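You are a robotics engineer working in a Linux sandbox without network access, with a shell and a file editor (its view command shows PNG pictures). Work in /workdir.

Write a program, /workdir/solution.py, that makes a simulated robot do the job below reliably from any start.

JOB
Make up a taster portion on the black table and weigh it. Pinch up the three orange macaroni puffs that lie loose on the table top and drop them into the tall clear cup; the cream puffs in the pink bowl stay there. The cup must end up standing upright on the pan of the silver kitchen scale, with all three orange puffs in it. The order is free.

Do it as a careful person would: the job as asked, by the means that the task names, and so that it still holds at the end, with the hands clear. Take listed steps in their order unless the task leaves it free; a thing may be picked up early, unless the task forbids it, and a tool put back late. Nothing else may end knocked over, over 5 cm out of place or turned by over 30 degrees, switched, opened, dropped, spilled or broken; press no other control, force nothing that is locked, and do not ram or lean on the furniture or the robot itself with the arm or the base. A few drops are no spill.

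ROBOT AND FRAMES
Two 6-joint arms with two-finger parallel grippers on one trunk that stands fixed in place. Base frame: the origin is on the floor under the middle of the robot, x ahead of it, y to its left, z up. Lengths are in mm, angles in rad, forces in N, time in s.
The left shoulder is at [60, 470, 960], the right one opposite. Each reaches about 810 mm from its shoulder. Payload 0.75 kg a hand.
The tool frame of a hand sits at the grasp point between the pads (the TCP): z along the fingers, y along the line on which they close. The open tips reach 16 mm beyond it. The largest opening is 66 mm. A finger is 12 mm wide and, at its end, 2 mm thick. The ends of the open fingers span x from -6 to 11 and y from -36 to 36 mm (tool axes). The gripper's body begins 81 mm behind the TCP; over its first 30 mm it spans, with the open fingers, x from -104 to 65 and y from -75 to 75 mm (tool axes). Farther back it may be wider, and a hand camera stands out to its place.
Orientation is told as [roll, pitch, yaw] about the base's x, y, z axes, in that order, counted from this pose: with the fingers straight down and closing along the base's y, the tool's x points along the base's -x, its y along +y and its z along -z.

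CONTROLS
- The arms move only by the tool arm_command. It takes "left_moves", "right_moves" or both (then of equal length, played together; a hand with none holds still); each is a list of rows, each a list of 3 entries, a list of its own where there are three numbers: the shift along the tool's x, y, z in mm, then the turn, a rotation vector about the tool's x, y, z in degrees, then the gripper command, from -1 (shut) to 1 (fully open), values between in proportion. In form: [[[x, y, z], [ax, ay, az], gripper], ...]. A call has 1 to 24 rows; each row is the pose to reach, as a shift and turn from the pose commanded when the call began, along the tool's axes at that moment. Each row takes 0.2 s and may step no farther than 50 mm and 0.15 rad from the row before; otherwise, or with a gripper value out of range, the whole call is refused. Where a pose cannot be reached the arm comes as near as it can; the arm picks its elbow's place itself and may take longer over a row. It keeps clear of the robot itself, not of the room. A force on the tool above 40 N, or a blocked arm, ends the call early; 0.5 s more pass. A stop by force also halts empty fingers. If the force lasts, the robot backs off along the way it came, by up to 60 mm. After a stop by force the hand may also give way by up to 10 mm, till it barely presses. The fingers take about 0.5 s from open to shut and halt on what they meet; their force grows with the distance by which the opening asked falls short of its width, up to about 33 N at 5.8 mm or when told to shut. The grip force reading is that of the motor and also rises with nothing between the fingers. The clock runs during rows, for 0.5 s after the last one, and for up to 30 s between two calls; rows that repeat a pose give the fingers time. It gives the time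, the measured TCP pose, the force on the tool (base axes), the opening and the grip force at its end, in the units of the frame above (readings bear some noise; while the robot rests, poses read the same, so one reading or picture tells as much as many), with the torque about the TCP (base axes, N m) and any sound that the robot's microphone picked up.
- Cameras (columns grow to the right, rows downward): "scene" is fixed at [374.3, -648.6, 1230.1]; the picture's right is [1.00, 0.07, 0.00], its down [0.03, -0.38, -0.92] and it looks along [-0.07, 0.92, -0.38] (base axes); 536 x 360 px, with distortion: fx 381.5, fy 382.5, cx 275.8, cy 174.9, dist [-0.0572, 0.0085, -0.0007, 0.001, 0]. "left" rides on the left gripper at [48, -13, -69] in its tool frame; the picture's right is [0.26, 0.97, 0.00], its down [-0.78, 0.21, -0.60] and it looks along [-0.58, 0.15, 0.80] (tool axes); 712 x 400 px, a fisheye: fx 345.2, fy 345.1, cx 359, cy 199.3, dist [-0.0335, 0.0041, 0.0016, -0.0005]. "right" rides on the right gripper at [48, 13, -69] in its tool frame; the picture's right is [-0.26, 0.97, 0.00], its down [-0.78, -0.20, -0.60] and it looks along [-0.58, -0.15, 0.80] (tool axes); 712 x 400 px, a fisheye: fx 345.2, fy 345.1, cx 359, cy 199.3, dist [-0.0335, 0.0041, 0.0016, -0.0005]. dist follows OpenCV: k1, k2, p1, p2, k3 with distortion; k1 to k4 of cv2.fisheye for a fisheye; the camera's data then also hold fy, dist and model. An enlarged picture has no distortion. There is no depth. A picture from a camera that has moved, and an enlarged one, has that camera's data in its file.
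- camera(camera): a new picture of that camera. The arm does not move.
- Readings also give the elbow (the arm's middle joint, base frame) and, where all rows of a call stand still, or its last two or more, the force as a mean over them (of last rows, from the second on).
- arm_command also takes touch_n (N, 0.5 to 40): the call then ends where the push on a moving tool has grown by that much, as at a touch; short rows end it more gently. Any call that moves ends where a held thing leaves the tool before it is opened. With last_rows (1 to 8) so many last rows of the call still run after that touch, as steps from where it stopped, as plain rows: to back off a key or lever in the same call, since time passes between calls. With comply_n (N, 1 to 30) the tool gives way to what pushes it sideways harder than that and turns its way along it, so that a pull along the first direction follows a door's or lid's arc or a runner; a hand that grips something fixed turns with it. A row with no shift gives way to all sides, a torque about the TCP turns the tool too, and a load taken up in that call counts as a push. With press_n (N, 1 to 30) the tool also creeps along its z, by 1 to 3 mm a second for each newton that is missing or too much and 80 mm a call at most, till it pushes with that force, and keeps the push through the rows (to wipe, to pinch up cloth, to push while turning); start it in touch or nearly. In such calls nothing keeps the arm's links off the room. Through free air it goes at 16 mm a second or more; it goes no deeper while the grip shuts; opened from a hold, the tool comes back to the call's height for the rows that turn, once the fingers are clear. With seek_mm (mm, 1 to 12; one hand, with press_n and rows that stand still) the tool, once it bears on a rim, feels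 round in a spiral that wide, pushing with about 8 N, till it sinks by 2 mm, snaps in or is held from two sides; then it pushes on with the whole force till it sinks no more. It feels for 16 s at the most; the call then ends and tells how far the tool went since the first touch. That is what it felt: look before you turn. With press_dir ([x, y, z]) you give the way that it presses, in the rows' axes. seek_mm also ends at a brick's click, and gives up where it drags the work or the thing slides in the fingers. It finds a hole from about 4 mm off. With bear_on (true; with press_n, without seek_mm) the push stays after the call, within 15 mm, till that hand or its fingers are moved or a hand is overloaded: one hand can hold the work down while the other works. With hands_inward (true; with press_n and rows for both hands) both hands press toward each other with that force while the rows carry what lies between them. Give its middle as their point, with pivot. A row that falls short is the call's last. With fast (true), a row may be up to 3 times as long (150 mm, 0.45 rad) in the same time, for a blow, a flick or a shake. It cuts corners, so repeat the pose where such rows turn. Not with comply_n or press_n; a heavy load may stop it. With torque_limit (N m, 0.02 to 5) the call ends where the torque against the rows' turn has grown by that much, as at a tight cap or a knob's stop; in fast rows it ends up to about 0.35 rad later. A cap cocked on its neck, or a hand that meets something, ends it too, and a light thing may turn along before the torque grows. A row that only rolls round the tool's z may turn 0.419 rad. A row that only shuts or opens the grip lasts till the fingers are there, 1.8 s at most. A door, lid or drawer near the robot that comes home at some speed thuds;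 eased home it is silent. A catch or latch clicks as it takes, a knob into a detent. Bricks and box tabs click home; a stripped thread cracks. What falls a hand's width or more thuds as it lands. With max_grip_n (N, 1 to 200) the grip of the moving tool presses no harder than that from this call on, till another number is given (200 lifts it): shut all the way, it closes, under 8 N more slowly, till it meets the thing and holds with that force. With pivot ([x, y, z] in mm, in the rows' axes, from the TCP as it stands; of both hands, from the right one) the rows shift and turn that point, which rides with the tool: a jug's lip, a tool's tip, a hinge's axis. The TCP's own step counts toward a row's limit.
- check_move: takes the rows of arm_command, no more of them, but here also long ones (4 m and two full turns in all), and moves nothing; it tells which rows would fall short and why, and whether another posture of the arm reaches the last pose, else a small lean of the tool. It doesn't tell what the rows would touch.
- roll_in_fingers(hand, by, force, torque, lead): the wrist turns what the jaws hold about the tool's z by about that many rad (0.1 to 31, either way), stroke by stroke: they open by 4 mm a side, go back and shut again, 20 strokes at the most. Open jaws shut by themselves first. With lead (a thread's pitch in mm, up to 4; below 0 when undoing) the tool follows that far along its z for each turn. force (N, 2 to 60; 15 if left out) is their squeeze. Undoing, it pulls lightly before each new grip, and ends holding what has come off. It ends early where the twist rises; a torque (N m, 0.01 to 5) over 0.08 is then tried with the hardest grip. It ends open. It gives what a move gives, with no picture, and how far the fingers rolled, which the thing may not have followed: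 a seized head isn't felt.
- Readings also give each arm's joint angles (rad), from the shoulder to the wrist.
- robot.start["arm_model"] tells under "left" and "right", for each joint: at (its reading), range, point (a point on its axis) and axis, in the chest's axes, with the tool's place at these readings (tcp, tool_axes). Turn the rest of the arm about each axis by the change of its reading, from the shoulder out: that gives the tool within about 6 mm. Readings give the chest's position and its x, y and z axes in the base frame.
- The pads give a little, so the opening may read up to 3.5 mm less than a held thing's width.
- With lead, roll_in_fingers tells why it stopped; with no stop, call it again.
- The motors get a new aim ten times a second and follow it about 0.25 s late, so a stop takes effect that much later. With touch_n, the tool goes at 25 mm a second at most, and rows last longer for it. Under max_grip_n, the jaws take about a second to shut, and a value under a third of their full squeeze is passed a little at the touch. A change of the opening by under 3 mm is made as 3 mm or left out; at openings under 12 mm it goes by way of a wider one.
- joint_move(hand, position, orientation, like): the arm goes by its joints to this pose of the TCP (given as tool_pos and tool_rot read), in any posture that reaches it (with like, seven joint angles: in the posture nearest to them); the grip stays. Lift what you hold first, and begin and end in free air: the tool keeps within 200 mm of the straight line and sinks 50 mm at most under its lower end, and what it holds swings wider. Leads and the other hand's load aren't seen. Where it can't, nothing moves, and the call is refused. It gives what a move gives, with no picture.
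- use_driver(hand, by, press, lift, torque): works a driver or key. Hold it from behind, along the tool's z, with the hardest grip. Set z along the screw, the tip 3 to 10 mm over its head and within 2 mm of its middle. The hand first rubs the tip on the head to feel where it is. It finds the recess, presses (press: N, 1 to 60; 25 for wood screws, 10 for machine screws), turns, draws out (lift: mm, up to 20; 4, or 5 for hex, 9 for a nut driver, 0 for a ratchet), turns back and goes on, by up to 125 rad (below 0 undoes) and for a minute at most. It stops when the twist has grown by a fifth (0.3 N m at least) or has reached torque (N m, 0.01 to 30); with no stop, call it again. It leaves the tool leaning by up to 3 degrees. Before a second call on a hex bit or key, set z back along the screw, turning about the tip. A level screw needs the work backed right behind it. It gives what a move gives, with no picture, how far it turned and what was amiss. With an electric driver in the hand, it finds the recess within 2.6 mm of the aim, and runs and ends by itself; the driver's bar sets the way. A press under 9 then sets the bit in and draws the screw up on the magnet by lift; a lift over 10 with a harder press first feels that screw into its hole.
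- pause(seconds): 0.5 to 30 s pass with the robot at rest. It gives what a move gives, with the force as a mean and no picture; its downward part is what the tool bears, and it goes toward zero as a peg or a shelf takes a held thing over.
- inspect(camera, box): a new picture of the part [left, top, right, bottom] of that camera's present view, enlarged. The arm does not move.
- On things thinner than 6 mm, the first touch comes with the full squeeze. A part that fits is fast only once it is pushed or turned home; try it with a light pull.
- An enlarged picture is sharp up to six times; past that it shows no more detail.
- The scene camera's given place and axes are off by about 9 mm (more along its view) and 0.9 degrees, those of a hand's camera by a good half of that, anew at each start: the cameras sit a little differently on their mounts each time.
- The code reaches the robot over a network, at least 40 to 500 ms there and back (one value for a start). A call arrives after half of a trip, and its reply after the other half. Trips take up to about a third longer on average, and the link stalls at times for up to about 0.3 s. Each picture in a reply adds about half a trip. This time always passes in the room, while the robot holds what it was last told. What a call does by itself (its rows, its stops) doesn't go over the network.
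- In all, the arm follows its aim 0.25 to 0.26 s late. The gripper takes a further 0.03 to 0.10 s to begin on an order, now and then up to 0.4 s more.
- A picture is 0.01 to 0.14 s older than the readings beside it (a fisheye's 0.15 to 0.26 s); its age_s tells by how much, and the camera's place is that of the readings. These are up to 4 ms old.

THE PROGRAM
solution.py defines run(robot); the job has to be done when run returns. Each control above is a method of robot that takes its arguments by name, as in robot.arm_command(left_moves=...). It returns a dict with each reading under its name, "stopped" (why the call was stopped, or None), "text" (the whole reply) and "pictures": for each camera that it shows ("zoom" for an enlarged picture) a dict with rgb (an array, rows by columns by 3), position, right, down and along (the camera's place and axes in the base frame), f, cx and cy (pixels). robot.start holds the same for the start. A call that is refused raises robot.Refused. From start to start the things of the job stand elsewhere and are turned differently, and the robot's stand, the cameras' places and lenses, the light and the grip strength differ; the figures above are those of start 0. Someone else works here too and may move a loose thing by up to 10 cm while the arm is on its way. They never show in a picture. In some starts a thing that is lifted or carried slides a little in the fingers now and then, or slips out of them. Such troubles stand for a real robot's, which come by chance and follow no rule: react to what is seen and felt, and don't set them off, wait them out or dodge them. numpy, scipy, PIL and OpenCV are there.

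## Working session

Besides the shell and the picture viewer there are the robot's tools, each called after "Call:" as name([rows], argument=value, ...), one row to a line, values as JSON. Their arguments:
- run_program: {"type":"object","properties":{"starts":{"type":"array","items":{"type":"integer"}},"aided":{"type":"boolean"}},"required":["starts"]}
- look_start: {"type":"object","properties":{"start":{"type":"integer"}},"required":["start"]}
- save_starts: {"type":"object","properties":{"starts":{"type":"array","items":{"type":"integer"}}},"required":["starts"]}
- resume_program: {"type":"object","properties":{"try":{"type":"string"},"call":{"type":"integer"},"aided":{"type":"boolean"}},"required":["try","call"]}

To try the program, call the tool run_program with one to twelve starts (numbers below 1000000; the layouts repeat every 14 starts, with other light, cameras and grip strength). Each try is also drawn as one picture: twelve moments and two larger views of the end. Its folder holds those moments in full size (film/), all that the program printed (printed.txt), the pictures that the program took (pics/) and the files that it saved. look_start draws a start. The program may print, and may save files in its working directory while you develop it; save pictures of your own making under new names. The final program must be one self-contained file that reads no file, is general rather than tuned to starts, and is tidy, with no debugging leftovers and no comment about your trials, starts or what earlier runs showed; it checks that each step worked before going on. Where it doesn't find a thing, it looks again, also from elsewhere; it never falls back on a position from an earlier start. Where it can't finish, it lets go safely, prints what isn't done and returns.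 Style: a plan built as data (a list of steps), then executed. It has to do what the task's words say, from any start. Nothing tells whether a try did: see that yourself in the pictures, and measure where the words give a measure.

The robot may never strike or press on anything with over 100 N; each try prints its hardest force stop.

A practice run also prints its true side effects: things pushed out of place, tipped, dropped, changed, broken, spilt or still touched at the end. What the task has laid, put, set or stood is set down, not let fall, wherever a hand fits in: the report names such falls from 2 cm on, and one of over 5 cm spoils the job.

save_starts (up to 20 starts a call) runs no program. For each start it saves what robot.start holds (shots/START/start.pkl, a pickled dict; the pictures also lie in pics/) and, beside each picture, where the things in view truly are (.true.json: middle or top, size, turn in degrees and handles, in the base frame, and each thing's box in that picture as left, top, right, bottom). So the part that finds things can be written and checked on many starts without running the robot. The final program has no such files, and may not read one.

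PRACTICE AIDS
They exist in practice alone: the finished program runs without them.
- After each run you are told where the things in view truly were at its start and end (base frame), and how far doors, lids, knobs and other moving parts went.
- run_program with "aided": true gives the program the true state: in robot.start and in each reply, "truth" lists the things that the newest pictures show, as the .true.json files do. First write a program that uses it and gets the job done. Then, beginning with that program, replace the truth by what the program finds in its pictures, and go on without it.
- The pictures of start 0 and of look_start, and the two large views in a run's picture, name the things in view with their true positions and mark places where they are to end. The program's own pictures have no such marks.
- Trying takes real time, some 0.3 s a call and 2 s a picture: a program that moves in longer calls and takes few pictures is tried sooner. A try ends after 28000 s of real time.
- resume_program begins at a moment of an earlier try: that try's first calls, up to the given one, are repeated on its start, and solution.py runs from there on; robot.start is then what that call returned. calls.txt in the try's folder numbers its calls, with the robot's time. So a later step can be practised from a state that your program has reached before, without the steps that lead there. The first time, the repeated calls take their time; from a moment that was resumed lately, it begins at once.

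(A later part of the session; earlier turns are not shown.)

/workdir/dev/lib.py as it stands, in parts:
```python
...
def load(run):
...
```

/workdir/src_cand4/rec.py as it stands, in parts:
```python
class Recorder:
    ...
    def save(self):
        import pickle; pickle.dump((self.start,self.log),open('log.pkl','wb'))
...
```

Call:
run_program(starts=[148,149,150,151,152,153,154,155,156,157,158,159], aided=false)

```text
start 148: the program ran to its end; ended at 201 s after 140 calls; force stops 0; side effects: none; picture: runs/026_start148/film.png
truly, at the start (base frame, mm): macaroni puff middle [326.0, -129.0, 728.0], turned 140.0 degrees; clear cup middle [637.0, 70.0, 795.0], turned 12.0 degrees; macaroni puff middle [283.0, -22.0, 728.0], turned -70.0 degrees; macaroni puff middle [444.0, -40.0, 728.0], turned -83.0 degrees; kitchen scale pan top [380.0, 148.0, 738.0], turned 0.0 degrees; kitchen scale middle [380.0, 130.0, 729.0], turned 0.0 degrees; kitchen scale tare button middle [435.0, 44.0, 739.0], slid to -0.0 (shut 0.0, open 2.0); clear tub middle [345.0, 308.0, 752.0], turned -89.0 degrees; zip bag middle [340.0, 308.0, 725.0]; zip bag middle [314.0, 302.0, 725.0]; zip bag middle [294.0, 314.0, 724.0]; zip bag middle [295.0, 318.0, 726.0]; zip bag middle [345.0, 319.0, 727.0]; zip bag middle [383.0, 323.0, 725.0]; zip bag middle [390.0, 325.0, 724.0]; box front flap middle [612.0, 401.0, 927.0], turned to -0.0 degrees (shut 0.0, open 170.0)
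truly, at the end (base frame, mm): macaroni puff middle [397.0, 152.0, 749.0], turned 101.0 degrees; clear cup middle [382.0, 149.0, 813.0], turned 56.0 degrees; macaroni puff middle [367.0, 148.0, 749.0], turned 150.0 degrees; macaroni puff middle [387.0, 137.0, 749.0], turned 98.0 degrees; kitchen scale pan top [380.0, 148.0, 738.0], turned 0.0 degrees; clear tub middle [345.0, 308.0, 752.0], turned -89.0 degrees; zip bag middle [295.0, 318.0, 726.0]; zip bag middle [314.0, 302.0, 725.0]; zip bag middle [294.0, 314.0, 724.0]; zip bag middle [340.0, 308.0, 725.0]; zip bag middle [345.0, 319.0, 727.0]; zip bag middle [383.0, 323.0, 725.0]; zip bag middle [390.0, 325.0, 724.0]; kitchen scale middle [380.0, 130.0, 729.0], turned 0.0 degrees; macaroni puff middle [318.0, 439.0, 731.0], turned -70.0 degrees; macaroni puff middle [302.0, 447.0, 731.0], turned -65.0 degrees
truly, parts that move: kitchen scale tare button slides from 0 (shut) to 2 (open) mm: -0 at the start, -0 to -0 on the way, -0 at the end; box front flap turns from 0 (shut) to 170 (open) degrees: -0 at the start, -0 to -0 on the way, -0 at the end; fan rotor turns from 0 (shut) to 360 (open) degrees: -0 at the start, -0 to -0 on the way, -0 at the end; fan head turns from 0 (shut) to 60 (open) degrees: 42 at the start, 42 to 42 on the way, 42 at the end; box back flap turns from 0 (shut) to 170 (open) degrees: -0 at the start, -0 to -0 on the way, -0 at the end; fan switch slides from 0 (shut) to 14 (open) mm: 0 at the start, 0 to 0 on the way, 0 at the end
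Done: the cup stands on the pan with the three orange puffs in it.

start 149: the program ran to its end; ended at 215 s after 132 calls; force stops 0; side effects: none; picture: runs/026_start149/film.png
truly, at the start (base frame, mm): macaroni puff middle [459.0, -101.0, 728.0], turned -59.0 degrees; clear cup middle [598.0, 115.0, 795.0], turned -176.0 degrees; macaroni puff middle [384.0, -111.0, 728.0], turned 49.0 degrees; macaroni puff middle [433.0, -2.0, 728.0], turned -116.0 degrees; kitchen scale pan top [430.0, 148.0, 738.0], turned 0.0 degrees; fan rotor middle [627.0, -91.0, 825.0], turned to -0.0 degrees (shut 0.0, open 360.0); fan head middle [629.0, -93.0, 822.0], turned to 42.0 degrees (shut 0.0, open 60.0); kitchen scale tare button middle [485.0, 44.0, 739.0], slid to -0.0 (shut 0.0, open 2.0); clear tub middle [394.0, 308.0, 752.0], turned -89.0 degrees; kitchen scale middle [430.0, 130.0, 729.0], turned 0.0 degrees; zip bag middle [364.0, 302.0, 725.0]; zip bag middle [345.0, 318.0, 726.0]; zip bag middle [344.0, 314.0, 724.0]; zip bag middle [390.0, 308.0, 725.0]; zip bag middle [395.0, 320.0, 727.0]; zip bag middle [432.0, 323.0, 725.0]
truly, at the end (base frame, mm): macaroni puff middle [432.0, 162.0, 750.0], turned 4.0 degrees; clear cup middle [430.0, 146.0, 813.0], turned -177.0 degrees; macaroni puff middle [430.0, 132.0, 749.0], turned 146.0 degrees; macaroni puff middle [415.0, 152.0, 750.0], turned 162.0 degrees; kitchen scale pan top [430.0, 148.0, 738.0], turned 0.0 degrees; clear tub middle [394.0, 308.0, 752.0], turned -89.0 degrees; zip bag middle [345.0, 318.0, 726.0]; zip bag middle [344.0, 314.0, 724.0]; zip bag middle [364.0, 302.0, 725.0]; zip bag middle [390.0, 308.0, 725.0]; zip bag middle [395.0, 320.0, 727.0];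 zip bag middle [432.0, 323.0, 725.0]; zip bag middle [440.0, 325.0, 724.0]; macaroni puff middle [368.0, 439.0, 731.0], turned -70.0 degrees; macaroni puff middle [352.0, 447.0, 731.0], turned -65.0 degrees; macaroni puff middle [340.0, 458.0, 731.0], turned -28.0 degrees
truly, parts that move: fan rotor turns from 0 (shut) to 360 (open) degrees: -0 at the start, -0 to -0 on the way, -0 at the end; fan head turns from 0 (shut) to 60 (open) degrees: 42 at the start, 42 to 42 on the way, 42 at the end; kitchen scale tare button slides from 0 (shut) to 2 (open) mm: -0 at the start, -0 to -0 on the way, -0 at the end; box front flap turns from 0 (shut) to 170 (open) degrees: -0 at the start, -0 to -0 on the way, -0 at the end; fan switch slides from 0 (shut) to 14 (open) mm: 0 at the start, 0 to 0 on the way, 0 at the end
Done: the cup stands on the pan with the three orange puffs in it.

start 150: the program ran to its end; ended at 205 s after 140 calls; force stops 0; side effects: none; picture: runs/026_start150/film.png
truly, at the start (base frame, mm): macaroni puff middle [301.0, -136.0, 728.0], turned 117.0 degrees; clear cup middle [541.0, 103.0, 795.0], turned -33.0 degrees; macaroni puff middle [418.0, -118.0, 728.0], turned 117.0 degrees; macaroni puff middle [440.0, -5.0, 728.0], turned 158.0 degrees; kitchen scale pan top [380.0, 148.0, 738.0], turned 0.0 degrees; fan rotor middle [577.0, -91.0, 825.0], turned to -0.0 degrees (shut 0.0, open 360.0); fan head middle [579.0, -93.0, 822.0], turned to 42.0 degrees (shut 0.0, open 60.0); kitchen scale middle [380.0, 130.0, 729.0], turned 0.0 degrees; kitchen scale tare button middle [435.0, 44.0, 739.0], slid to -0.0 (shut 0.0, open 2.0); clear tub middle [344.0, 308.0, 752.0], turned -89.0 degrees; zip bag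 middle [314.0, 302.0, 725.0]; zip bag middle [340.0, 308.0, 725.0]; zip bag middle [294.0, 314.0, 724.0]; zip bag middle [295.0, 318.0, 726.0]; zip bag middle [345.0, 320.0, 727.0]; zip bag middle [382.0, 323.0, 725.0]
truly, at the end (base frame, mm): macaroni puff middle [385.0, 130.0, 750.0], turned -112.0 degrees; clear cup middle [381.0, 146.0, 813.0], turned -26.0 degrees; macaroni puff middle [369.0, 157.0, 750.0], turned 142.0 degrees; macaroni puff middle [368.0, 136.0, 750.0], turned 129.0 degrees; kitchen scale pan top [380.0, 148.0, 738.0], turned 0.0 degrees; clear tub middle [344.0, 308.0, 752.0], turned -89.0 degrees; zip bag middle [295.0, 318.0, 726.0]; zip bag middle [314.0, 302.0, 725.0]; zip bag middle [294.0, 314.0, 724.0]; zip bag middle [340.0, 308.0, 725.0]; zip bag middle [345.0, 320.0, 727.0]; zip bag middle [382.0, 323.0, 725.0]; zip bag middle [390.0, 325.0, 724.0]; kitchen scale middle [380.0, 130.0, 729.0], turned 0.0 degrees; macaroni puff middle [318.0, 439.0, 731.0], turned -70.0 degrees; macaroni puff middle [302.0, 447.0, 731.0], turned -65.0 degrees
truly, parts that move: fan rotor turns from 0 (shut) to 360 (open) degrees: -0 at the start, -0 to -0 on the way, -0 at the end; fan head turns from 0 (shut) to 60 (open) degrees: 42 at the start, 42 to 42 on the way, 42 at the end; kitchen scale tare button slides from 0 (shut) to 2 (open) mm: -0 at the start, -0 to -0 on the way, -0 at the end; fan switch slides from 0 (shut) to 14 (open) mm: 0 at the start, 0 to 0 on the way, 0 at the end; box front flap turns from 0 (shut) to 170 (open) degrees: -0 at the start, -0 to -0 on the way, -0 at the end; box back flap turns from 0 (shut) to 170 (open) degrees: -0 at the start, -0 to -0 on the way, -0 at the end
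Done: the cup stands on the pan with the three orange puffs in it.

start 151: the program ran to its end; ended at 220 s after 137 calls; force stops 0; side effects: none; picture: runs/026_start151/film.png
truly, at the start (base frame, mm): macaroni puff middle [449.0, -16.0, 728.0], turned 125.0 degrees; clear cup middle [536.0, 152.0, 795.0], turned -122.0 degrees; macaroni puff middle [294.0, -88.0, 728.0], turned -140.0 degrees; macaroni puff middle [501.0, 47.0, 728.0], turned -32.0 degrees; kitchen scale pan top [380.0, 148.0, 738.0], turned 0.0 degrees; clear tub middle [345.0, 308.0, 752.0], turned -89.0 degrees; kitchen scale middle [380.0, 130.0, 729.0], turned 0.0 degrees; box front flap middle [612.0, 401.0, 927.0], turned to -0.0 degrees (shut 0.0, open 170.0); zip bag middle [340.0, 308.0, 725.0]; zip bag middle [314.0, 302.0, 725.0]; zip bag middle [345.0, 319.0, 727.0]; zip bag middle [383.0, 323.0, 725.0]; zip bag middle [390.0, 325.0, 724.0]; zip bag middle [295.0, 318.0, 726.0]; zip bag middle [294.0, 314.0, 724.0]; glove pack middle [633.0, 402.0, 922.0], its own corners [[540.0, 447.0, 866.0], [570.0, 321.0, 866.0], [767.0, 367.0, 931.0], [738.0, 494.0, 931.0]], 84% lying open
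truly, at the end (base frame, mm): macaroni puff middle [368.0, 153.0, 749.0], turned 8.0 degrees; clear cup middle [380.0, 146.0, 813.0], turned -123.0 degrees; macaroni puff middle [379.0, 134.0, 749.0], turned -173.0 degrees; macaroni puff middle [387.0, 152.0, 749.0], turned -168.0 degrees; kitchen scale pan top [380.0, 148.0, 738.0], turned 0.0 degrees; clear tub middle [345.0, 308.0, 752.0], turned -89.0 degrees; zip bag middle [295.0, 318.0, 726.0]; zip bag middle [314.0, 302.0, 725.0]; zip bag middle [294.0, 314.0, 724.0]; zip bag middle [340.0, 308.0, 725.0]; zip bag middle [345.0, 319.0, 727.0]; zip bag middle [383.0, 323.0, 725.0]; zip bag middle [390.0, 325.0, 724.0]; kitchen scale middle [380.0, 130.0, 729.0], turned 0.0 degrees; macaroni puff middle [318.0, 439.0, 731.0], turned -70.0 degrees; macaroni puff middle [302.0, 447.0, 731.0], turned -65.0 degrees
truly, parts that move: box front flap turns from 0 (shut) to 170 (open) degrees: -0 at the start, -0 to -0 on the way, -0 at the end; kitchen scale tare button slides from 0 (shut) to 2 (open) mm: -0 at the start, -0 to -0 on the way, -0 at the end; fan rotor turns from 0 (shut) to 360 (open) degrees: -0 at the start, -0 to -0 on the way, -0 at the end; fan head turns from 0 (shut) to 60 (open) degrees: 42 at the start, 42 to 42 on the way, 42 at the end
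Done: the cup stands on the pan with the three orange puffs in it.

start 152: the program ran to its end; ended at 318 s after 201 calls; force stops 0; side effects: none; picture: runs/026_start152/film.png
truly, at the start (base frame, mm): macaroni puff middle [311.0, -83.0, 728.0], turned -65.0 degrees; clear cup middle [662.0, 149.0, 795.0], turned 136.0 degrees; macaroni puff middle [349.0, -91.0, 728.0], turned -178.0 degrees; macaroni puff middle [449.0, 7.0, 728.0], turned 166.0 degrees; kitchen scale pan top [380.0, 198.0, 738.0], turned 0.0 degrees; box front flap middle [612.0, 451.0, 927.0], turned to -0.0 degrees (shut 0.0, open 170.0); glove pack middle [633.0, 453.0, 922.0], its own corners [[540.0, 497.0, 866.0], [569.0, 371.0, 866.0], [767.0, 417.0, 931.0], [737.0, 544.0, 931.0]], 84% lying open; clear tub middle [344.0, 358.0, 752.0], turned -89.0 degrees; kitchen scale middle [380.0, 180.0, 729.0], turned 0.0 degrees; zip bag middle [340.0, 358.0, 725.0]; zip bag middle [382.0, 373.0, 725.0]; zip bag middle [345.0, 370.0, 727.0]; zip bag middle [390.0, 375.0, 724.0]; zip bag middle [314.0, 352.0, 725.0]; zip bag middle [295.0, 368.0, 726.0]; zip bag middle [294.0, 364.0, 724.0]
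truly, at the end (base frame, mm): macaroni puff middle [390.0, 210.0, 749.0], turned 160.0 degrees; clear cup middle [381.0, 199.0, 813.0], turned 159.0 degrees; macaroni puff middle [365.0, 202.0, 749.0], turned 78.0 degrees; macaroni puff middle [377.0, 188.0, 749.0], turned -80.0 degrees; kitchen scale pan top [380.0, 198.0, 738.0], turned 0.0 degrees; clear tub middle [344.0, 358.0, 752.0], turned -89.0 degrees; zip bag middle [314.0, 352.0, 725.0]; zip bag middle [295.0, 368.0, 726.0]; zip bag middle [294.0, 364.0, 724.0]; zip bag middle [340.0, 358.0, 725.0]; zip bag middle [345.0, 370.0, 727.0]; kitchen scale middle [380.0, 180.0, 729.0], turned 0.0 degrees; zip bag middle [382.0, 373.0, 725.0]; zip bag middle [390.0, 375.0, 724.0]; macaroni puff middle [318.0, 489.0, 731.0], turned -70.0 degrees; macaroni puff middle [302.0, 497.0, 731.0], turned -65.0 degrees
truly, parts that move: box front flap turns from 0 (shut) to 170 (open) degrees: -0 at the start, -0 to -0 on the way, -0 at the end; kitchen scale tare button slides from 0 (shut) to 2 (open) mm: -0 at the start, -0 to -0 on the way, -0 at the end; fan rotor turns from 0 (shut) to 360 (open) degrees: -0 at the start, -0 to -0 on the way, -0 at the end; fan head turns from 0 (shut) to 60 (open) degrees: 42 at the start, 42 to 42 on the way, 42 at the end; fan switch slides from 0 (shut) to 14 (open) mm: 0 at the start, 0 to 0 on the way, 0 at the end; box back flap turns from 0 (shut) to 170 (open) degrees: -0 at the start, -0 to -0 on the way, -0 at the end
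stand the cup on the pan: the left arm stopped short: stopped in row 6 (left hand): the held thing left the tool; the commanded pose is now the measured one
put the cup back: the cup has slipped out of the fingers
Done: the cup stands on the pan with the three orange puffs in it.

start 153: the program ran to its end; ended at 267 s after 137 calls; force stops 0; side effects: none; picture: runs/026_start153/film.png
truly, at the start (base frame, mm): macaroni puff middle [357.0, -85.0, 728.0], turned -120.0 degrees; clear cup middle [559.0, 36.0, 795.0], turned 19.0 degrees; macaroni puff middle [308.0, -127.0, 728.0], turned 119.0 degrees; macaroni puff middle [329.0, -161.0, 728.0], turned 47.0 degrees; kitchen scale pan top [380.0, 98.0, 738.0], turned 0.0 degrees; fan rotor middle [577.0, -141.0, 825.0], turned to -0.0 degrees (shut 0.0, open 360.0); fan head middle [579.0, -143.0, 822.0], turned to 42.0 degrees (shut 0.0, open 60.0); kitchen scale middle [380.0, 80.0, 729.0], turned 0.0 degrees; kitchen scale tare button middle [435.0, -6.0, 739.0], slid to -0.0 (shut 0.0, open 2.0); clear tub middle [345.0, 258.0, 752.0], turned -89.0 degrees; zip bag middle [314.0, 252.0, 725.0]; zip bag middle [294.0, 264.0, 724.0]; zip bag middle [295.0, 268.0, 726.0]; zip bag middle [340.0, 258.0, 725.0]; zip bag middle [345.0, 269.0, 727.0]; zip bag middle [383.0, 273.0, 725.0]
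truly, at the end (base frame, mm): macaroni puff middle [383.0, 92.0, 749.0], turned 115.0 degrees; clear cup middle [380.0, 99.0, 813.0], turned 26.0 degrees; macaroni puff middle [393.0, 108.0, 749.0], turned 36.0 degrees; macaroni puff middle [374.0, 114.0, 749.0], turned 126.0 degrees; kitchen scale pan top [380.0, 98.0, 738.0], turned 0.0 degrees; clear tub middle [345.0, 258.0, 752.0], turned -89.0 degrees; zip bag middle [295.0, 268.0, 726.0]; zip bag middle [294.0, 264.0, 724.0]; zip bag middle [314.0, 252.0, 725.0]; zip bag middle [340.0, 258.0, 725.0]; zip bag middle [345.0, 269.0, 727.0]; zip bag middle [383.0, 273.0, 725.0]; zip bag middle [390.0, 275.0, 724.0]; macaroni puff middle [318.0, 389.0, 731.0], turned -70.0 degrees; macaroni puff middle [302.0, 397.0, 731.0], turned -65.0 degrees; macaroni puff middle [290.0, 408.0, 731.0], turned -28.0 degrees
truly, parts that move: fan rotor turns from 0 (shut) to 360 (open) degrees: -0 at the start, -0 to -0 on the way, -0 at the end; fan head turns from 0 (shut) to 60 (open) degrees: 42 at the start, 42 to 42 on the way, 42 at the end; kitchen scale tare button slides from 0 (shut) to 2 (open) mm: -0 at the start, -0 to -0 on the way, -0 at the end; box front flap turns from 0 (shut) to 170 (open) degrees: -0 at the start, -0 to -0 on the way, -0 at the end; box back flap turns from 0 (shut) to 170 (open) degrees: -0 at the start, -0 to -0 on the way, -0 at the end; fan switch slides from 0 (shut) to 14 (open) mm: 0 at the start, 0 to 0 on the way, 0 at the end
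Done: the cup stands on the pan with the three orange puffs in it.

start 154: the program ran to its end; ended at 197 s after 137 calls; force stops 0; side effects: none; picture: runs/026_start154/film.png
truly, at the start (base frame, mm): macaroni puff middle [376.0, -105.0, 728.0], turned 100.0 degrees; clear cup middle [537.0, 96.0, 795.0], turned 55.0 degrees; macaroni puff middle [408.0, -52.0, 728.0], turned -98.0 degrees; macaroni puff middle [339.0, -35.0, 728.0], turned -12.0 degrees; kitchen scale pan top [380.0, 148.0, 738.0], turned 0.0 degrees; fan rotor middle [577.0, -91.0, 825.0], turned to -0.0 degrees (shut 0.0, open 360.0); kitchen scale tare button middle [435.0, 44.0, 739.0], slid to -0.0 (shut 0.0, open 2.0); fan head middle [579.0, -93.0, 822.0], turned to 42.0 degrees (shut 0.0, open 60.0); kitchen scale middle [380.0, 130.0, 729.0], turned 0.0 degrees; clear tub middle [344.0, 308.0, 752.0], turned -89.0 degrees; zip bag middle [314.0, 302.0, 725.0]; zip bag middle [340.0, 308.0, 725.0]; box front flap middle [612.0, 401.0, 927.0], turned to -0.0 degrees (shut 0.0, open 170.0); zip bag middle [295.0, 318.0, 726.0]; zip bag middle [294.0, 314.0, 724.0]; zip bag middle [345.0, 320.0, 727.0]
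truly, at the end (base frame, mm): macaroni puff middle [390.0, 157.0, 749.0], turned 29.0 degrees; clear cup middle [380.0, 147.0, 813.0], turned 54.0 degrees; macaroni puff middle [384.0, 135.0, 749.0], turned -107.0 degrees; macaroni puff middle [366.0, 147.0, 749.0], turned 118.0 degrees; kitchen scale pan top [380.0, 148.0, 738.0], turned 0.0 degrees; clear tub middle [344.0, 308.0, 752.0], turned -89.0 degrees; zip bag middle [295.0, 318.0, 726.0]; zip bag middle [314.0, 302.0, 725.0]; zip bag middle [294.0, 314.0, 724.0]; zip bag middle [340.0, 308.0, 725.0]; zip bag middle [345.0, 320.0, 727.0]; zip bag middle [382.0, 323.0, 725.0]; zip bag middle [390.0, 325.0, 724.0]; kitchen scale middle [380.0, 130.0, 729.0], turned 0.0 degrees; macaroni puff middle [318.0, 439.0, 731.0], turned -70.0 degrees; macaroni puff middle [302.0, 447.0, 731.0], turned -65.0 degrees
truly, parts that move: fan rotor turns from 0 (shut) to 360 (open) degrees: -0 at the start, -0 to -0 on the way, -0 at the end; kitchen scale tare button slides from 0 (shut) to 2 (open) mm: -0 at the start, -0 to -0 on the way, -0 at the end; fan head turns from 0 (shut) to 60 (open) degrees: 42 at the start, 42 to 42 on the way, 42 at the end; box front flap turns from 0 (shut) to 170 (open) degrees: -0 at the start, -0 to -0 on the way, -0 at the end; fan switch slides from 0 (shut) to 14 (open) mm: 0 at the start, 0 to 0 on the way, 0 at the end
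Done: the cup stands on the pan with the three orange puffs in it.

start 155: the program ran to its end; ended at 202 s after 139 calls; force stops 0; side effects: none; picture: runs/026_start155/film.png
truly, at the start (base frame, mm): macaroni puff middle [310.0, -98.0, 728.0], turned 179.0 degrees; clear cup middle [596.0, 88.0, 795.0], turned -53.0 degrees; macaroni puff middle [425.0, -95.0, 728.0], turned -138.0 degrees; macaroni puff middle [343.0, -130.0, 728.0], turned -137.0 degrees; kitchen scale pan top [380.0, 98.0, 738.0], turned 0.0 degrees; fan rotor middle [577.0, -141.0, 825.0], turned to -0.0 degrees (shut 0.0, open 360.0); fan head middle [579.0, -143.0, 822.0], turned to 42.0 degrees (shut 0.0, open 60.0); kitchen scale tare button middle [435.0, -6.0, 739.0], slid to -0.0 (shut 0.0, open 2.0); kitchen scale middle [380.0, 80.0, 729.0], turned 0.0 degrees; clear tub middle [345.0, 258.0, 752.0], turned -89.0 degrees; zip bag middle [314.0, 251.0, 725.0]; zip bag middle [340.0, 258.0, 725.0]; zip bag middle [294.0, 264.0, 724.0]; zip bag middle [295.0, 268.0, 726.0]; zip bag middle [345.0, 269.0, 727.0]; zip bag middle [383.0, 273.0, 725.0]
truly, at the end (base frame, mm): macaroni puff middle [388.0, 103.0, 749.0], turned 156.0 degrees; clear cup middle [380.0, 95.0, 813.0], turned -56.0 degrees; macaroni puff middle [389.0, 86.0, 750.0], turned 136.0 degrees; macaroni puff middle [371.0, 103.0, 749.0], turned 28.0 degrees; kitchen scale pan top [380.0, 98.0, 738.0], turned 0.0 degrees; clear tub middle [345.0, 258.0, 752.0], turned -89.0 degrees; zip bag middle [295.0, 268.0, 726.0]; zip bag middle [294.0, 264.0, 724.0]; zip bag middle [314.0, 251.0, 725.0]; zip bag middle [340.0, 258.0, 725.0]; zip bag middle [345.0, 269.0, 727.0]; zip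 bag middle [383.0, 273.0, 725.0]; zip bag middle [390.0, 275.0, 724.0]; macaroni puff middle [318.0, 389.0, 731.0], turned -70.0 degrees; macaroni puff middle [302.0, 397.0, 731.0], turned -65.0 degrees; macaroni puff middle [290.0, 408.0, 731.0], turned -28.0 degrees
truly, parts that move: fan rotor turns from 0 (shut) to 360 (open) degrees: -0 at the start, -0 to -0 on the way, -0 at the end; fan head turns from 0 (shut) to 60 (open) degrees: 42 at the start, 42 to 42 on the way, 42 at the end; kitchen scale tare button slides from 0 (shut) to 2 (open) mm: -0 at the start, -0 to -0 on the way, -0 at the end; box front flap turns from 0 (shut) to 170 (open) degrees: -0 at the start, -0 to -0 on the way, -0 at the end; box back flap turns from 0 (shut) to 170 (open) degrees: -0 at the start, -0 to -0 on the way, -0 at the end; fan switch slides from 0 (shut) to 14 (open) mm: 0 at the start, 0 to 0 on the way, 0 at the end
Done: the cup stands on the pan with the three orange puffs in it.

start 156: the program ran to its end; ended at 251 s after 137 calls; force stops 0; side effects: none; picture: runs/026_start156/film.png
truly, at the start (base frame, mm): macaroni puff middle [302.0, -120.0, 728.0], turned 147.0 degrees; clear cup middle [598.0, 115.0, 795.0], turned -88.0 degrees; macaroni puff middle [336.0, -163.0, 728.0], turned 11.0 degrees; macaroni puff middle [447.0, -182.0, 728.0], turned -177.0 degrees; kitchen scale pan top [380.0, 98.0, 738.0], turned 0.0 degrees; kitchen scale middle [380.0, 80.0, 729.0], turned 0.0 degrees; kitchen scale tare button middle [435.0, -6.0, 739.0], slid to -0.0 (shut 0.0, open 2.0); clear tub middle [344.0, 258.0, 752.0], turned -89.0 degrees; zip bag middle [314.0, 252.0, 725.0]; zip bag middle [340.0, 258.0, 725.0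]; zip bag middle [294.0, 264.0, 724.0]; zip bag middle [295.0, 268.0, 726.0]; fan rotor middle [577.0, -141.0, 825.0], turned to -0.0 degrees (shut 0.0, open 360.0); zip bag middle [345.0, 270.0, 727.0]; fan head middle [579.0, -143.0, 822.0], turned to 42.0 degrees (shut 0.0, open 60.0); zip bag middle [382.0, 273.0, 725.0]
truly, at the end (base frame, mm): macaroni puff middle [382.0, 109.0, 749.0], turned 166.0 degrees; clear cup middle [380.0, 94.0, 813.0], turned -88.0 degrees; macaroni puff middle [395.0, 95.0, 749.0], turned -14.0 degrees; macaroni puff middle [375.0, 85.0, 749.0], turned 150.0 degrees; kitchen scale pan top [380.0, 98.0, 738.0], turned 0.0 degrees; clear tub middle [344.0, 258.0, 752.0], turned -89.0 degrees; zip bag middle [295.0, 268.0, 726.0]; zip bag middle [294.0, 264.0, 724.0]; zip bag middle [314.0, 252.0, 725.0]; zip bag middle [340.0, 258.0, 725.0]; zip bag middle [345.0, 270.0, 727.0]; zip bag middle [382.0, 273.0, 725.0]; zip bag middle [390.0, 275.0, 724.0]; macaroni puff middle [318.0, 389.0, 731.0], turned -70.0 degrees; macaroni puff middle [302.0, 397.0, 731.0], turned -65.0 degrees; macaroni puff middle [290.0, 408.0, 731.0], turned -28.0 degrees
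truly, parts that move: kitchen scale tare button slides from 0 (shut) to 2 (open) mm: -0 at the start, -0 to -0 on the way, -0 at the end; fan rotor turns from 0 (shut) to 360 (open) degrees: -0 at the start, -0 to -0 on the way, -0 at the end; fan head turns from 0 (shut) to 60 (open) degrees: 42 at the start, 42 to 42 on the way, 42 at the end; box front flap turns from 0 (shut) to 170 (open) degrees: -0 at the start, -0 to -0 on the way, -0 at the end; box back flap turns from 0 (shut) to 170 (open) degrees: -0 at the start, -0 to -0 on the way, -0 at the end; fan switch slides from 0 (shut) to 14 (open) mm: 0 at the start, 0 to 0 on the way, 0 at the end
Done: the cup stands on the pan with the three orange puffs in it.

start 157: the program ran to its end; ended at 323 s after 179 calls; force stops 0; side effects: none; picture: runs/026_start157/film.png
truly, at the start (base frame, mm): macaroni puff middle [369.0, -108.0, 728.0], turned -148.0 degrees; clear cup middle [575.0, 89.0, 795.0], turned -3.0 degrees; macaroni puff middle [444.0, -123.0, 728.0], turned 100.0 degrees; macaroni puff middle [361.0, -9.0, 728.0], turned 142.0 degrees; kitchen scale pan top [380.0, 148.0, 738.0], turned 0.0 degrees; kitchen scale middle [380.0, 130.0, 729.0], turned 0.0 degrees; kitchen scale tare button middle [435.0, 44.0, 739.0], slid to -0.0 (shut 0.0, open 2.0); clear tub middle [345.0, 308.0, 752.0], turned -89.0 degrees; zip bag middle [340.0, 308.0, 725.0]; zip bag middle [314.0, 301.0, 725.0]; zip bag middle [294.0, 314.0, 724.0]; zip bag middle [345.0, 319.0, 727.0]; zip bag middle [295.0, 318.0, 726.0]; zip bag middle [383.0, 323.0, 725.0]; zip bag middle [390.0, 325.0, 724.0]; fan rotor middle [577.0, -91.0, 825.0], turned to -0.0 degrees (shut 0.0, open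 360.0)
truly, at the end (base frame, mm): macaroni puff middle [392.0, 138.0, 749.0], turned 96.0 degrees; clear cup middle [380.0, 145.0, 813.0], turned -9.0 degrees; macaroni puff middle [377.0, 130.0, 750.0], turned 15.0 degrees; macaroni puff middle [381.0, 157.0, 749.0], turned -164.0 degrees; kitchen scale pan top [380.0, 148.0, 738.0], turned 0.0 degrees; clear tub middle [345.0, 308.0, 752.0], turned -89.0 degrees; zip bag middle [295.0, 318.0, 726.0]; zip bag middle [314.0, 301.0, 725.0]; zip bag middle [294.0, 314.0, 724.0]; zip bag middle [340.0, 308.0, 725.0]; zip bag middle [345.0, 319.0, 727.0]; zip bag middle [383.0, 323.0, 725.0]; zip bag middle [390.0, 325.0, 724.0]; kitchen scale middle [380.0, 130.0, 729.0], turned 0.0 degrees; macaroni puff middle [318.0, 439.0, 731.0], turned -70.0 degrees; macaroni puff middle [302.0, 447.0, 731.0], turned -65.0 degrees
truly, parts that move: kitchen scale tare button slides from 0 (shut) to 2 (open) mm: -0 at the start, -0 to -0 on the way, -0 at the end; fan rotor turns from 0 (shut) to 360 (open) degrees: -0 at the start, -0 to -0 on the way, -0 at the end; box front flap turns from 0 (shut) to 170 (open) degrees: -0 at the start, -0 to -0 on the way, -0 at the end; fan head turns from 0 (shut) to 60 (open) degrees: 42 at the start, 42 to 42 on the way, 42 at the end; fan switch slides from 0 (shut) to 14 (open) mm: 0 at the start, 0 to 0 on the way, 0 at the end; box back flap turns from 0 (shut) to 170 (open) degrees: -0 at the start, -0 to -0 on the way, -0 at the end
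pinch the cup's rim: the cup is not where it was
Done: the cup stands on the pan with the three orange puffs in it.

start 158: the program ran to its end; ended at 200 s after 137 calls; force stops 0; side effects: none; picture: runs/026_start158/film.png
truly, at the start (base frame, mm): macaroni puff middle [355.0, -144.0, 728.0], turned 93.0 degrees; clear cup middle [587.0, 158.0, 795.0], turned -12.0 degrees; macaroni puff middle [307.0, -17.0, 728.0], turned -160.0 degrees; macaroni puff middle [498.0, 54.0, 728.0], turned 86.0 degrees; kitchen scale pan top [380.0, 148.0, 738.0], turned 0.0 degrees; kitchen scale tare button middle [435.0, 44.0, 739.0], slid to -0.0 (shut 0.0, open 2.0); fan rotor middle [577.0, -91.0, 825.0], turned to -0.0 degrees (shut 0.0, open 360.0); fan head middle [579.0, -93.0, 822.0], turned to 42.0 degrees (shut 0.0, open 60.0); kitchen scale middle [380.0, 130.0, 729.0], turned 0.0 degrees; clear tub middle [345.0, 308.0, 752.0], turned -89.0 degrees; zip bag middle [314.0, 302.0, 725.0]; zip bag middle [340.0, 308.0, 725.0]; zip bag middle [295.0, 318.0, 726.0]; zip bag middle [294.0, 314.0, 724.0]; box front flap middle [612.0, 401.0, 927.0], turned to -0.0 degrees (shut 0.0, open 170.0); zip bag middle [345.0, 320.0, 727.0]
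truly, at the end (base frame, mm): macaroni puff middle [360.0, 146.0, 749.0], turned 0.0 degrees; clear cup middle [376.0, 147.0, 813.0], turned -16.0 degrees; macaroni puff middle [376.0, 136.0, 749.0], turned 87.0 degrees; macaroni puff middle [390.0, 153.0, 750.0], turned 76.0 degrees; kitchen scale pan top [380.0, 148.0, 738.0], turned 0.0 degrees; clear tub middle [345.0, 308.0, 752.0], turned -89.0 degrees; zip bag middle [295.0, 318.0, 726.0]; zip bag middle [314.0, 302.0, 725.0]; zip bag middle [294.0, 314.0, 724.0]; zip bag middle [340.0, 308.0, 725.0]; zip bag middle [345.0, 320.0, 727.0]; zip bag middle [383.0, 323.0, 725.0]; zip bag middle [390.0, 325.0, 724.0]; kitchen scale middle [380.0, 130.0, 729.0], turned 0.0 degrees; macaroni puff middle [318.0, 439.0, 731.0], turned -70.0 degrees; macaroni puff middle [302.0, 447.0, 731.0], turned -65.0 degrees
truly, parts that move: kitchen scale tare button slides from 0 (shut) to 2 (open) mm: -0 at the start, -0 to -0 on the way, -0 at the end; fan rotor turns from 0 (shut) to 360 (open) degrees: -0 at the start, -0 to -0 on the way, -0 at the end; fan head turns from 0 (shut) to 60 (open) degrees: 42 at the start, 42 to 42 on the way, 42 at the end; box front flap turns from 0 (shut) to 170 (open) degrees: -0 at the start, -0 to -0 on the way, -0 at the end; box back flap turns from 0 (shut) to 170 (open) degrees: -0 at the start, -0 to -0 on the way, -0 at the end; fan switch slides from 0 (shut) to 14 (open) mm: 0 at the start, 0 to 0 on the way, 0 at the end
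Done: the cup stands on the pan with the three orange puffs in it.

start 159: the program ran to its end; ended at 204 s after 140 calls; force stops 0; side effects: none; picture: runs/026_start159/film.png
truly, at the start (base frame, mm): macaroni puff middle [456.0, -38.0, 728.0], turned -139.0 degrees; clear cup middle [573.0, 118.0, 795.0], turned 132.0 degrees; macaroni puff middle [365.0, -16.0, 728.0], turned -7.0 degrees; macaroni puff middle [407.0, -108.0, 728.0], turned -87.0 degrees; kitchen scale pan top [380.0, 148.0, 738.0], turned 0.0 degrees; kitchen scale middle [380.0, 130.0, 729.0], turned 0.0 degrees; clear tub middle [345.0, 308.0, 752.0], turned -89.0 degrees; zip bag middle [314.0, 301.0, 725.0]; zip bag middle [340.0, 308.0, 725.0]; kitchen scale tare button middle [435.0, 44.0, 739.0], slid to -0.0 (shut 0.0, open 2.0); zip bag middle [294.0, 314.0, 724.0]; zip bag middle [295.0, 318.0, 726.0]; zip bag middle [345.0, 320.0, 727.0]; fan rotor middle [577.0, -91.0, 825.0], turned to -0.0 degrees (shut 0.0, open 360.0); zip bag middle [383.0, 323.0, 725.0]; fan head middle [579.0, -93.0, 822.0], turned to 42.0 degrees (shut 0.0, open 60.0)
truly, at the end (base frame, mm): macaroni puff middle [365.0, 145.0, 749.0], turned 34.0 degrees; clear cup middle [380.0, 149.0, 813.0], turned 132.0 degrees; macaroni puff middle [383.0, 134.0, 749.0], turned -113.0 degrees; macaroni puff middle [385.0, 151.0, 749.0], turned -82.0 degrees; kitchen scale pan top [380.0, 148.0, 738.0], turned 0.0 degrees; clear tub middle [345.0, 308.0, 752.0], turned -89.0 degrees; zip bag middle [295.0, 318.0, 726.0]; zip bag middle [314.0, 301.0, 725.0]; zip bag middle [294.0, 314.0, 724.0]; zip bag middle [340.0, 308.0, 725.0]; zip bag middle [345.0, 320.0, 727.0];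 zip bag middle [383.0, 323.0, 725.0]; zip bag middle [390.0, 325.0, 724.0]; kitchen scale middle [380.0, 130.0, 729.0], turned 0.0 degrees; macaroni puff middle [318.0, 439.0, 731.0], turned -70.0 degrees; macaroni puff middle [302.0, 447.0, 731.0], turned -65.0 degrees
truly, parts that move: kitchen scale tare button slides from 0 (shut) to 2 (open) mm: -0 at the start, -0 to -0 on the way, -0 at the end; fan rotor turns from 0 (shut) to 360 (open) degrees: -0 at the start, -0 to -0 on the way, -0 at the end; fan head turns from 0 (shut) to 60 (open) degrees: 42 at the start, 42 to 42 on the way, 42 at the end; box front flap turns from 0 (shut) to 170 (open) degrees: -0 at the start, -0 to -0 on the way, -0 at the end; box back flap turns from 0 (shut) to 170 (open) degrees: -0 at the start, -0 to -0 on the way, -0 at the end; fan switch slides from 0 (shut) to 14 (open) mm: 0 at the start, 0 to 0 on the way, 0 at the end
Done: the cup stands on the pan with the three orange puffs in it.
```

View /workdir/runs/026_start152/film.png

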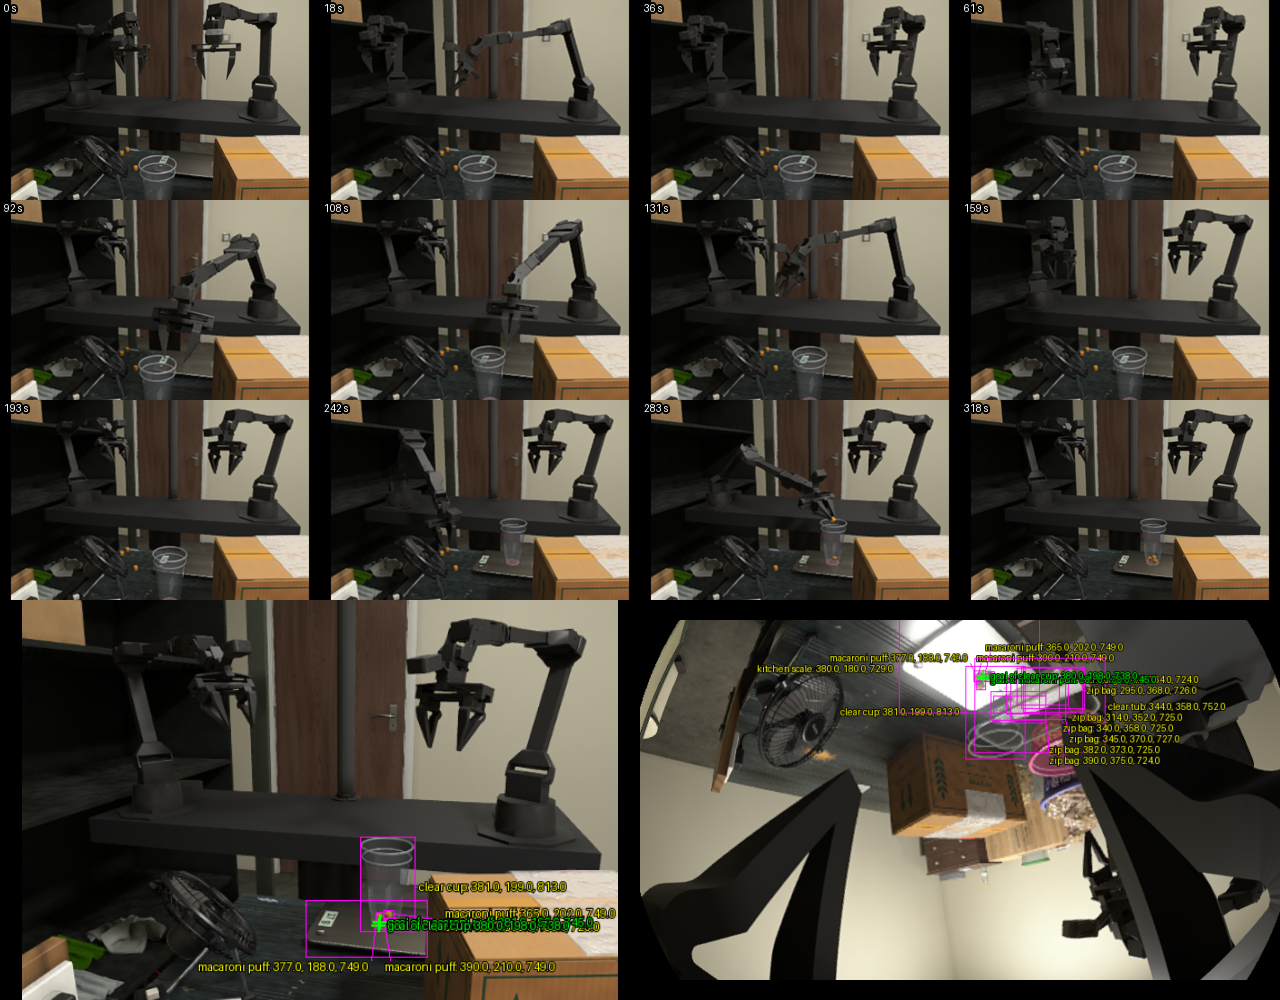

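```bash
cd /workdir/runs && sed -n 38,66p 026_start152/calls.txt | tr '\n' ';'; echo; python3 - <<'E'
from PIL import Image
import glob,json
n=lambda p:int(p.split('/')[-1][:3])
P=[p for p in sorted(glob.glob('026_start152/pics/*_left.png')) if 50<=n(p)<=90]
for p in P: print(p,json.load(open(p[:-3]+'json')).get('position'))
Q=[p for p in sorted(glob.glob('026_start157/pics/*_left.png')) if 48<=n(p)<=58]
for p in Q: print(p,json.load(open(p[:-3]+'json')).get('position'))
sel=P[1:7]+Q[:2]
M=Image.new('RGB',(1424,400*((len(sel)+1)//2)))
for i,p in enumerate(sel): M.paste(Image.open(p),(712*(i%2),400*(i//2)))
M.save('/tmp/a.png')
E
```

```text
38 85.1 s arm_command;39 89.5 s arm_command;40 89.6 s camera;41 91.7 s arm_command;42 91.8 s camera;43 93.6 s arm_command;44 97.0 s arm_command;45 98.0 s arm_command;46 98.1 s camera;47 98.2 s camera;48 100.0 s arm_command;49 100.1 s camera;50 100.2 s camera;51 102.2 s arm_command;52 102.3 s camera;53 102.4 s camera;54 105.3 s arm_command;55 105.4 s camera;56 105.5 s camera;57 108.0 s arm_command;58 108.8 s joint_move;59 109.8 s arm_command;60 110.8 s arm_command;61 112.8 s arm_command;62 116.6 s arm_command;63 120.4 s arm_command;64 120.4 s camera;65 123.7 s arm_command;66 123.8 s camera;
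026_start152/pics/052_left.png [554.6, 192.1, 966.7]
026_start152/pics/055_left.png [585.0, 187.0, 927.6]
026_start152/pics/060_left.png [585.7, 189.2, 882.6]
026_start152/pics/063_left.png [585.7, 189.4, 895.5]
026_start152/pics/067_left.png [590.5, 178.1, 918.4]
026_start152/pics/070_left.png [519.7, 189.9, 917.8]
026_start152/pics/081_left.png [288.3, 148.9, 1108.9]
026_start152/pics/084_left.png [252.9, 73.8, 1071.5]
026_start152/pics/086_left.png [258.5, 73.9, 1038.6]
026_start152/pics/089_left.png [351.3, 76.1, 1025.6]
026_start157/pics/052_left.png [493.5, 133.5, 999.8]
026_start157/pics/055_left.png [509.8, 129.4, 952.2]
```

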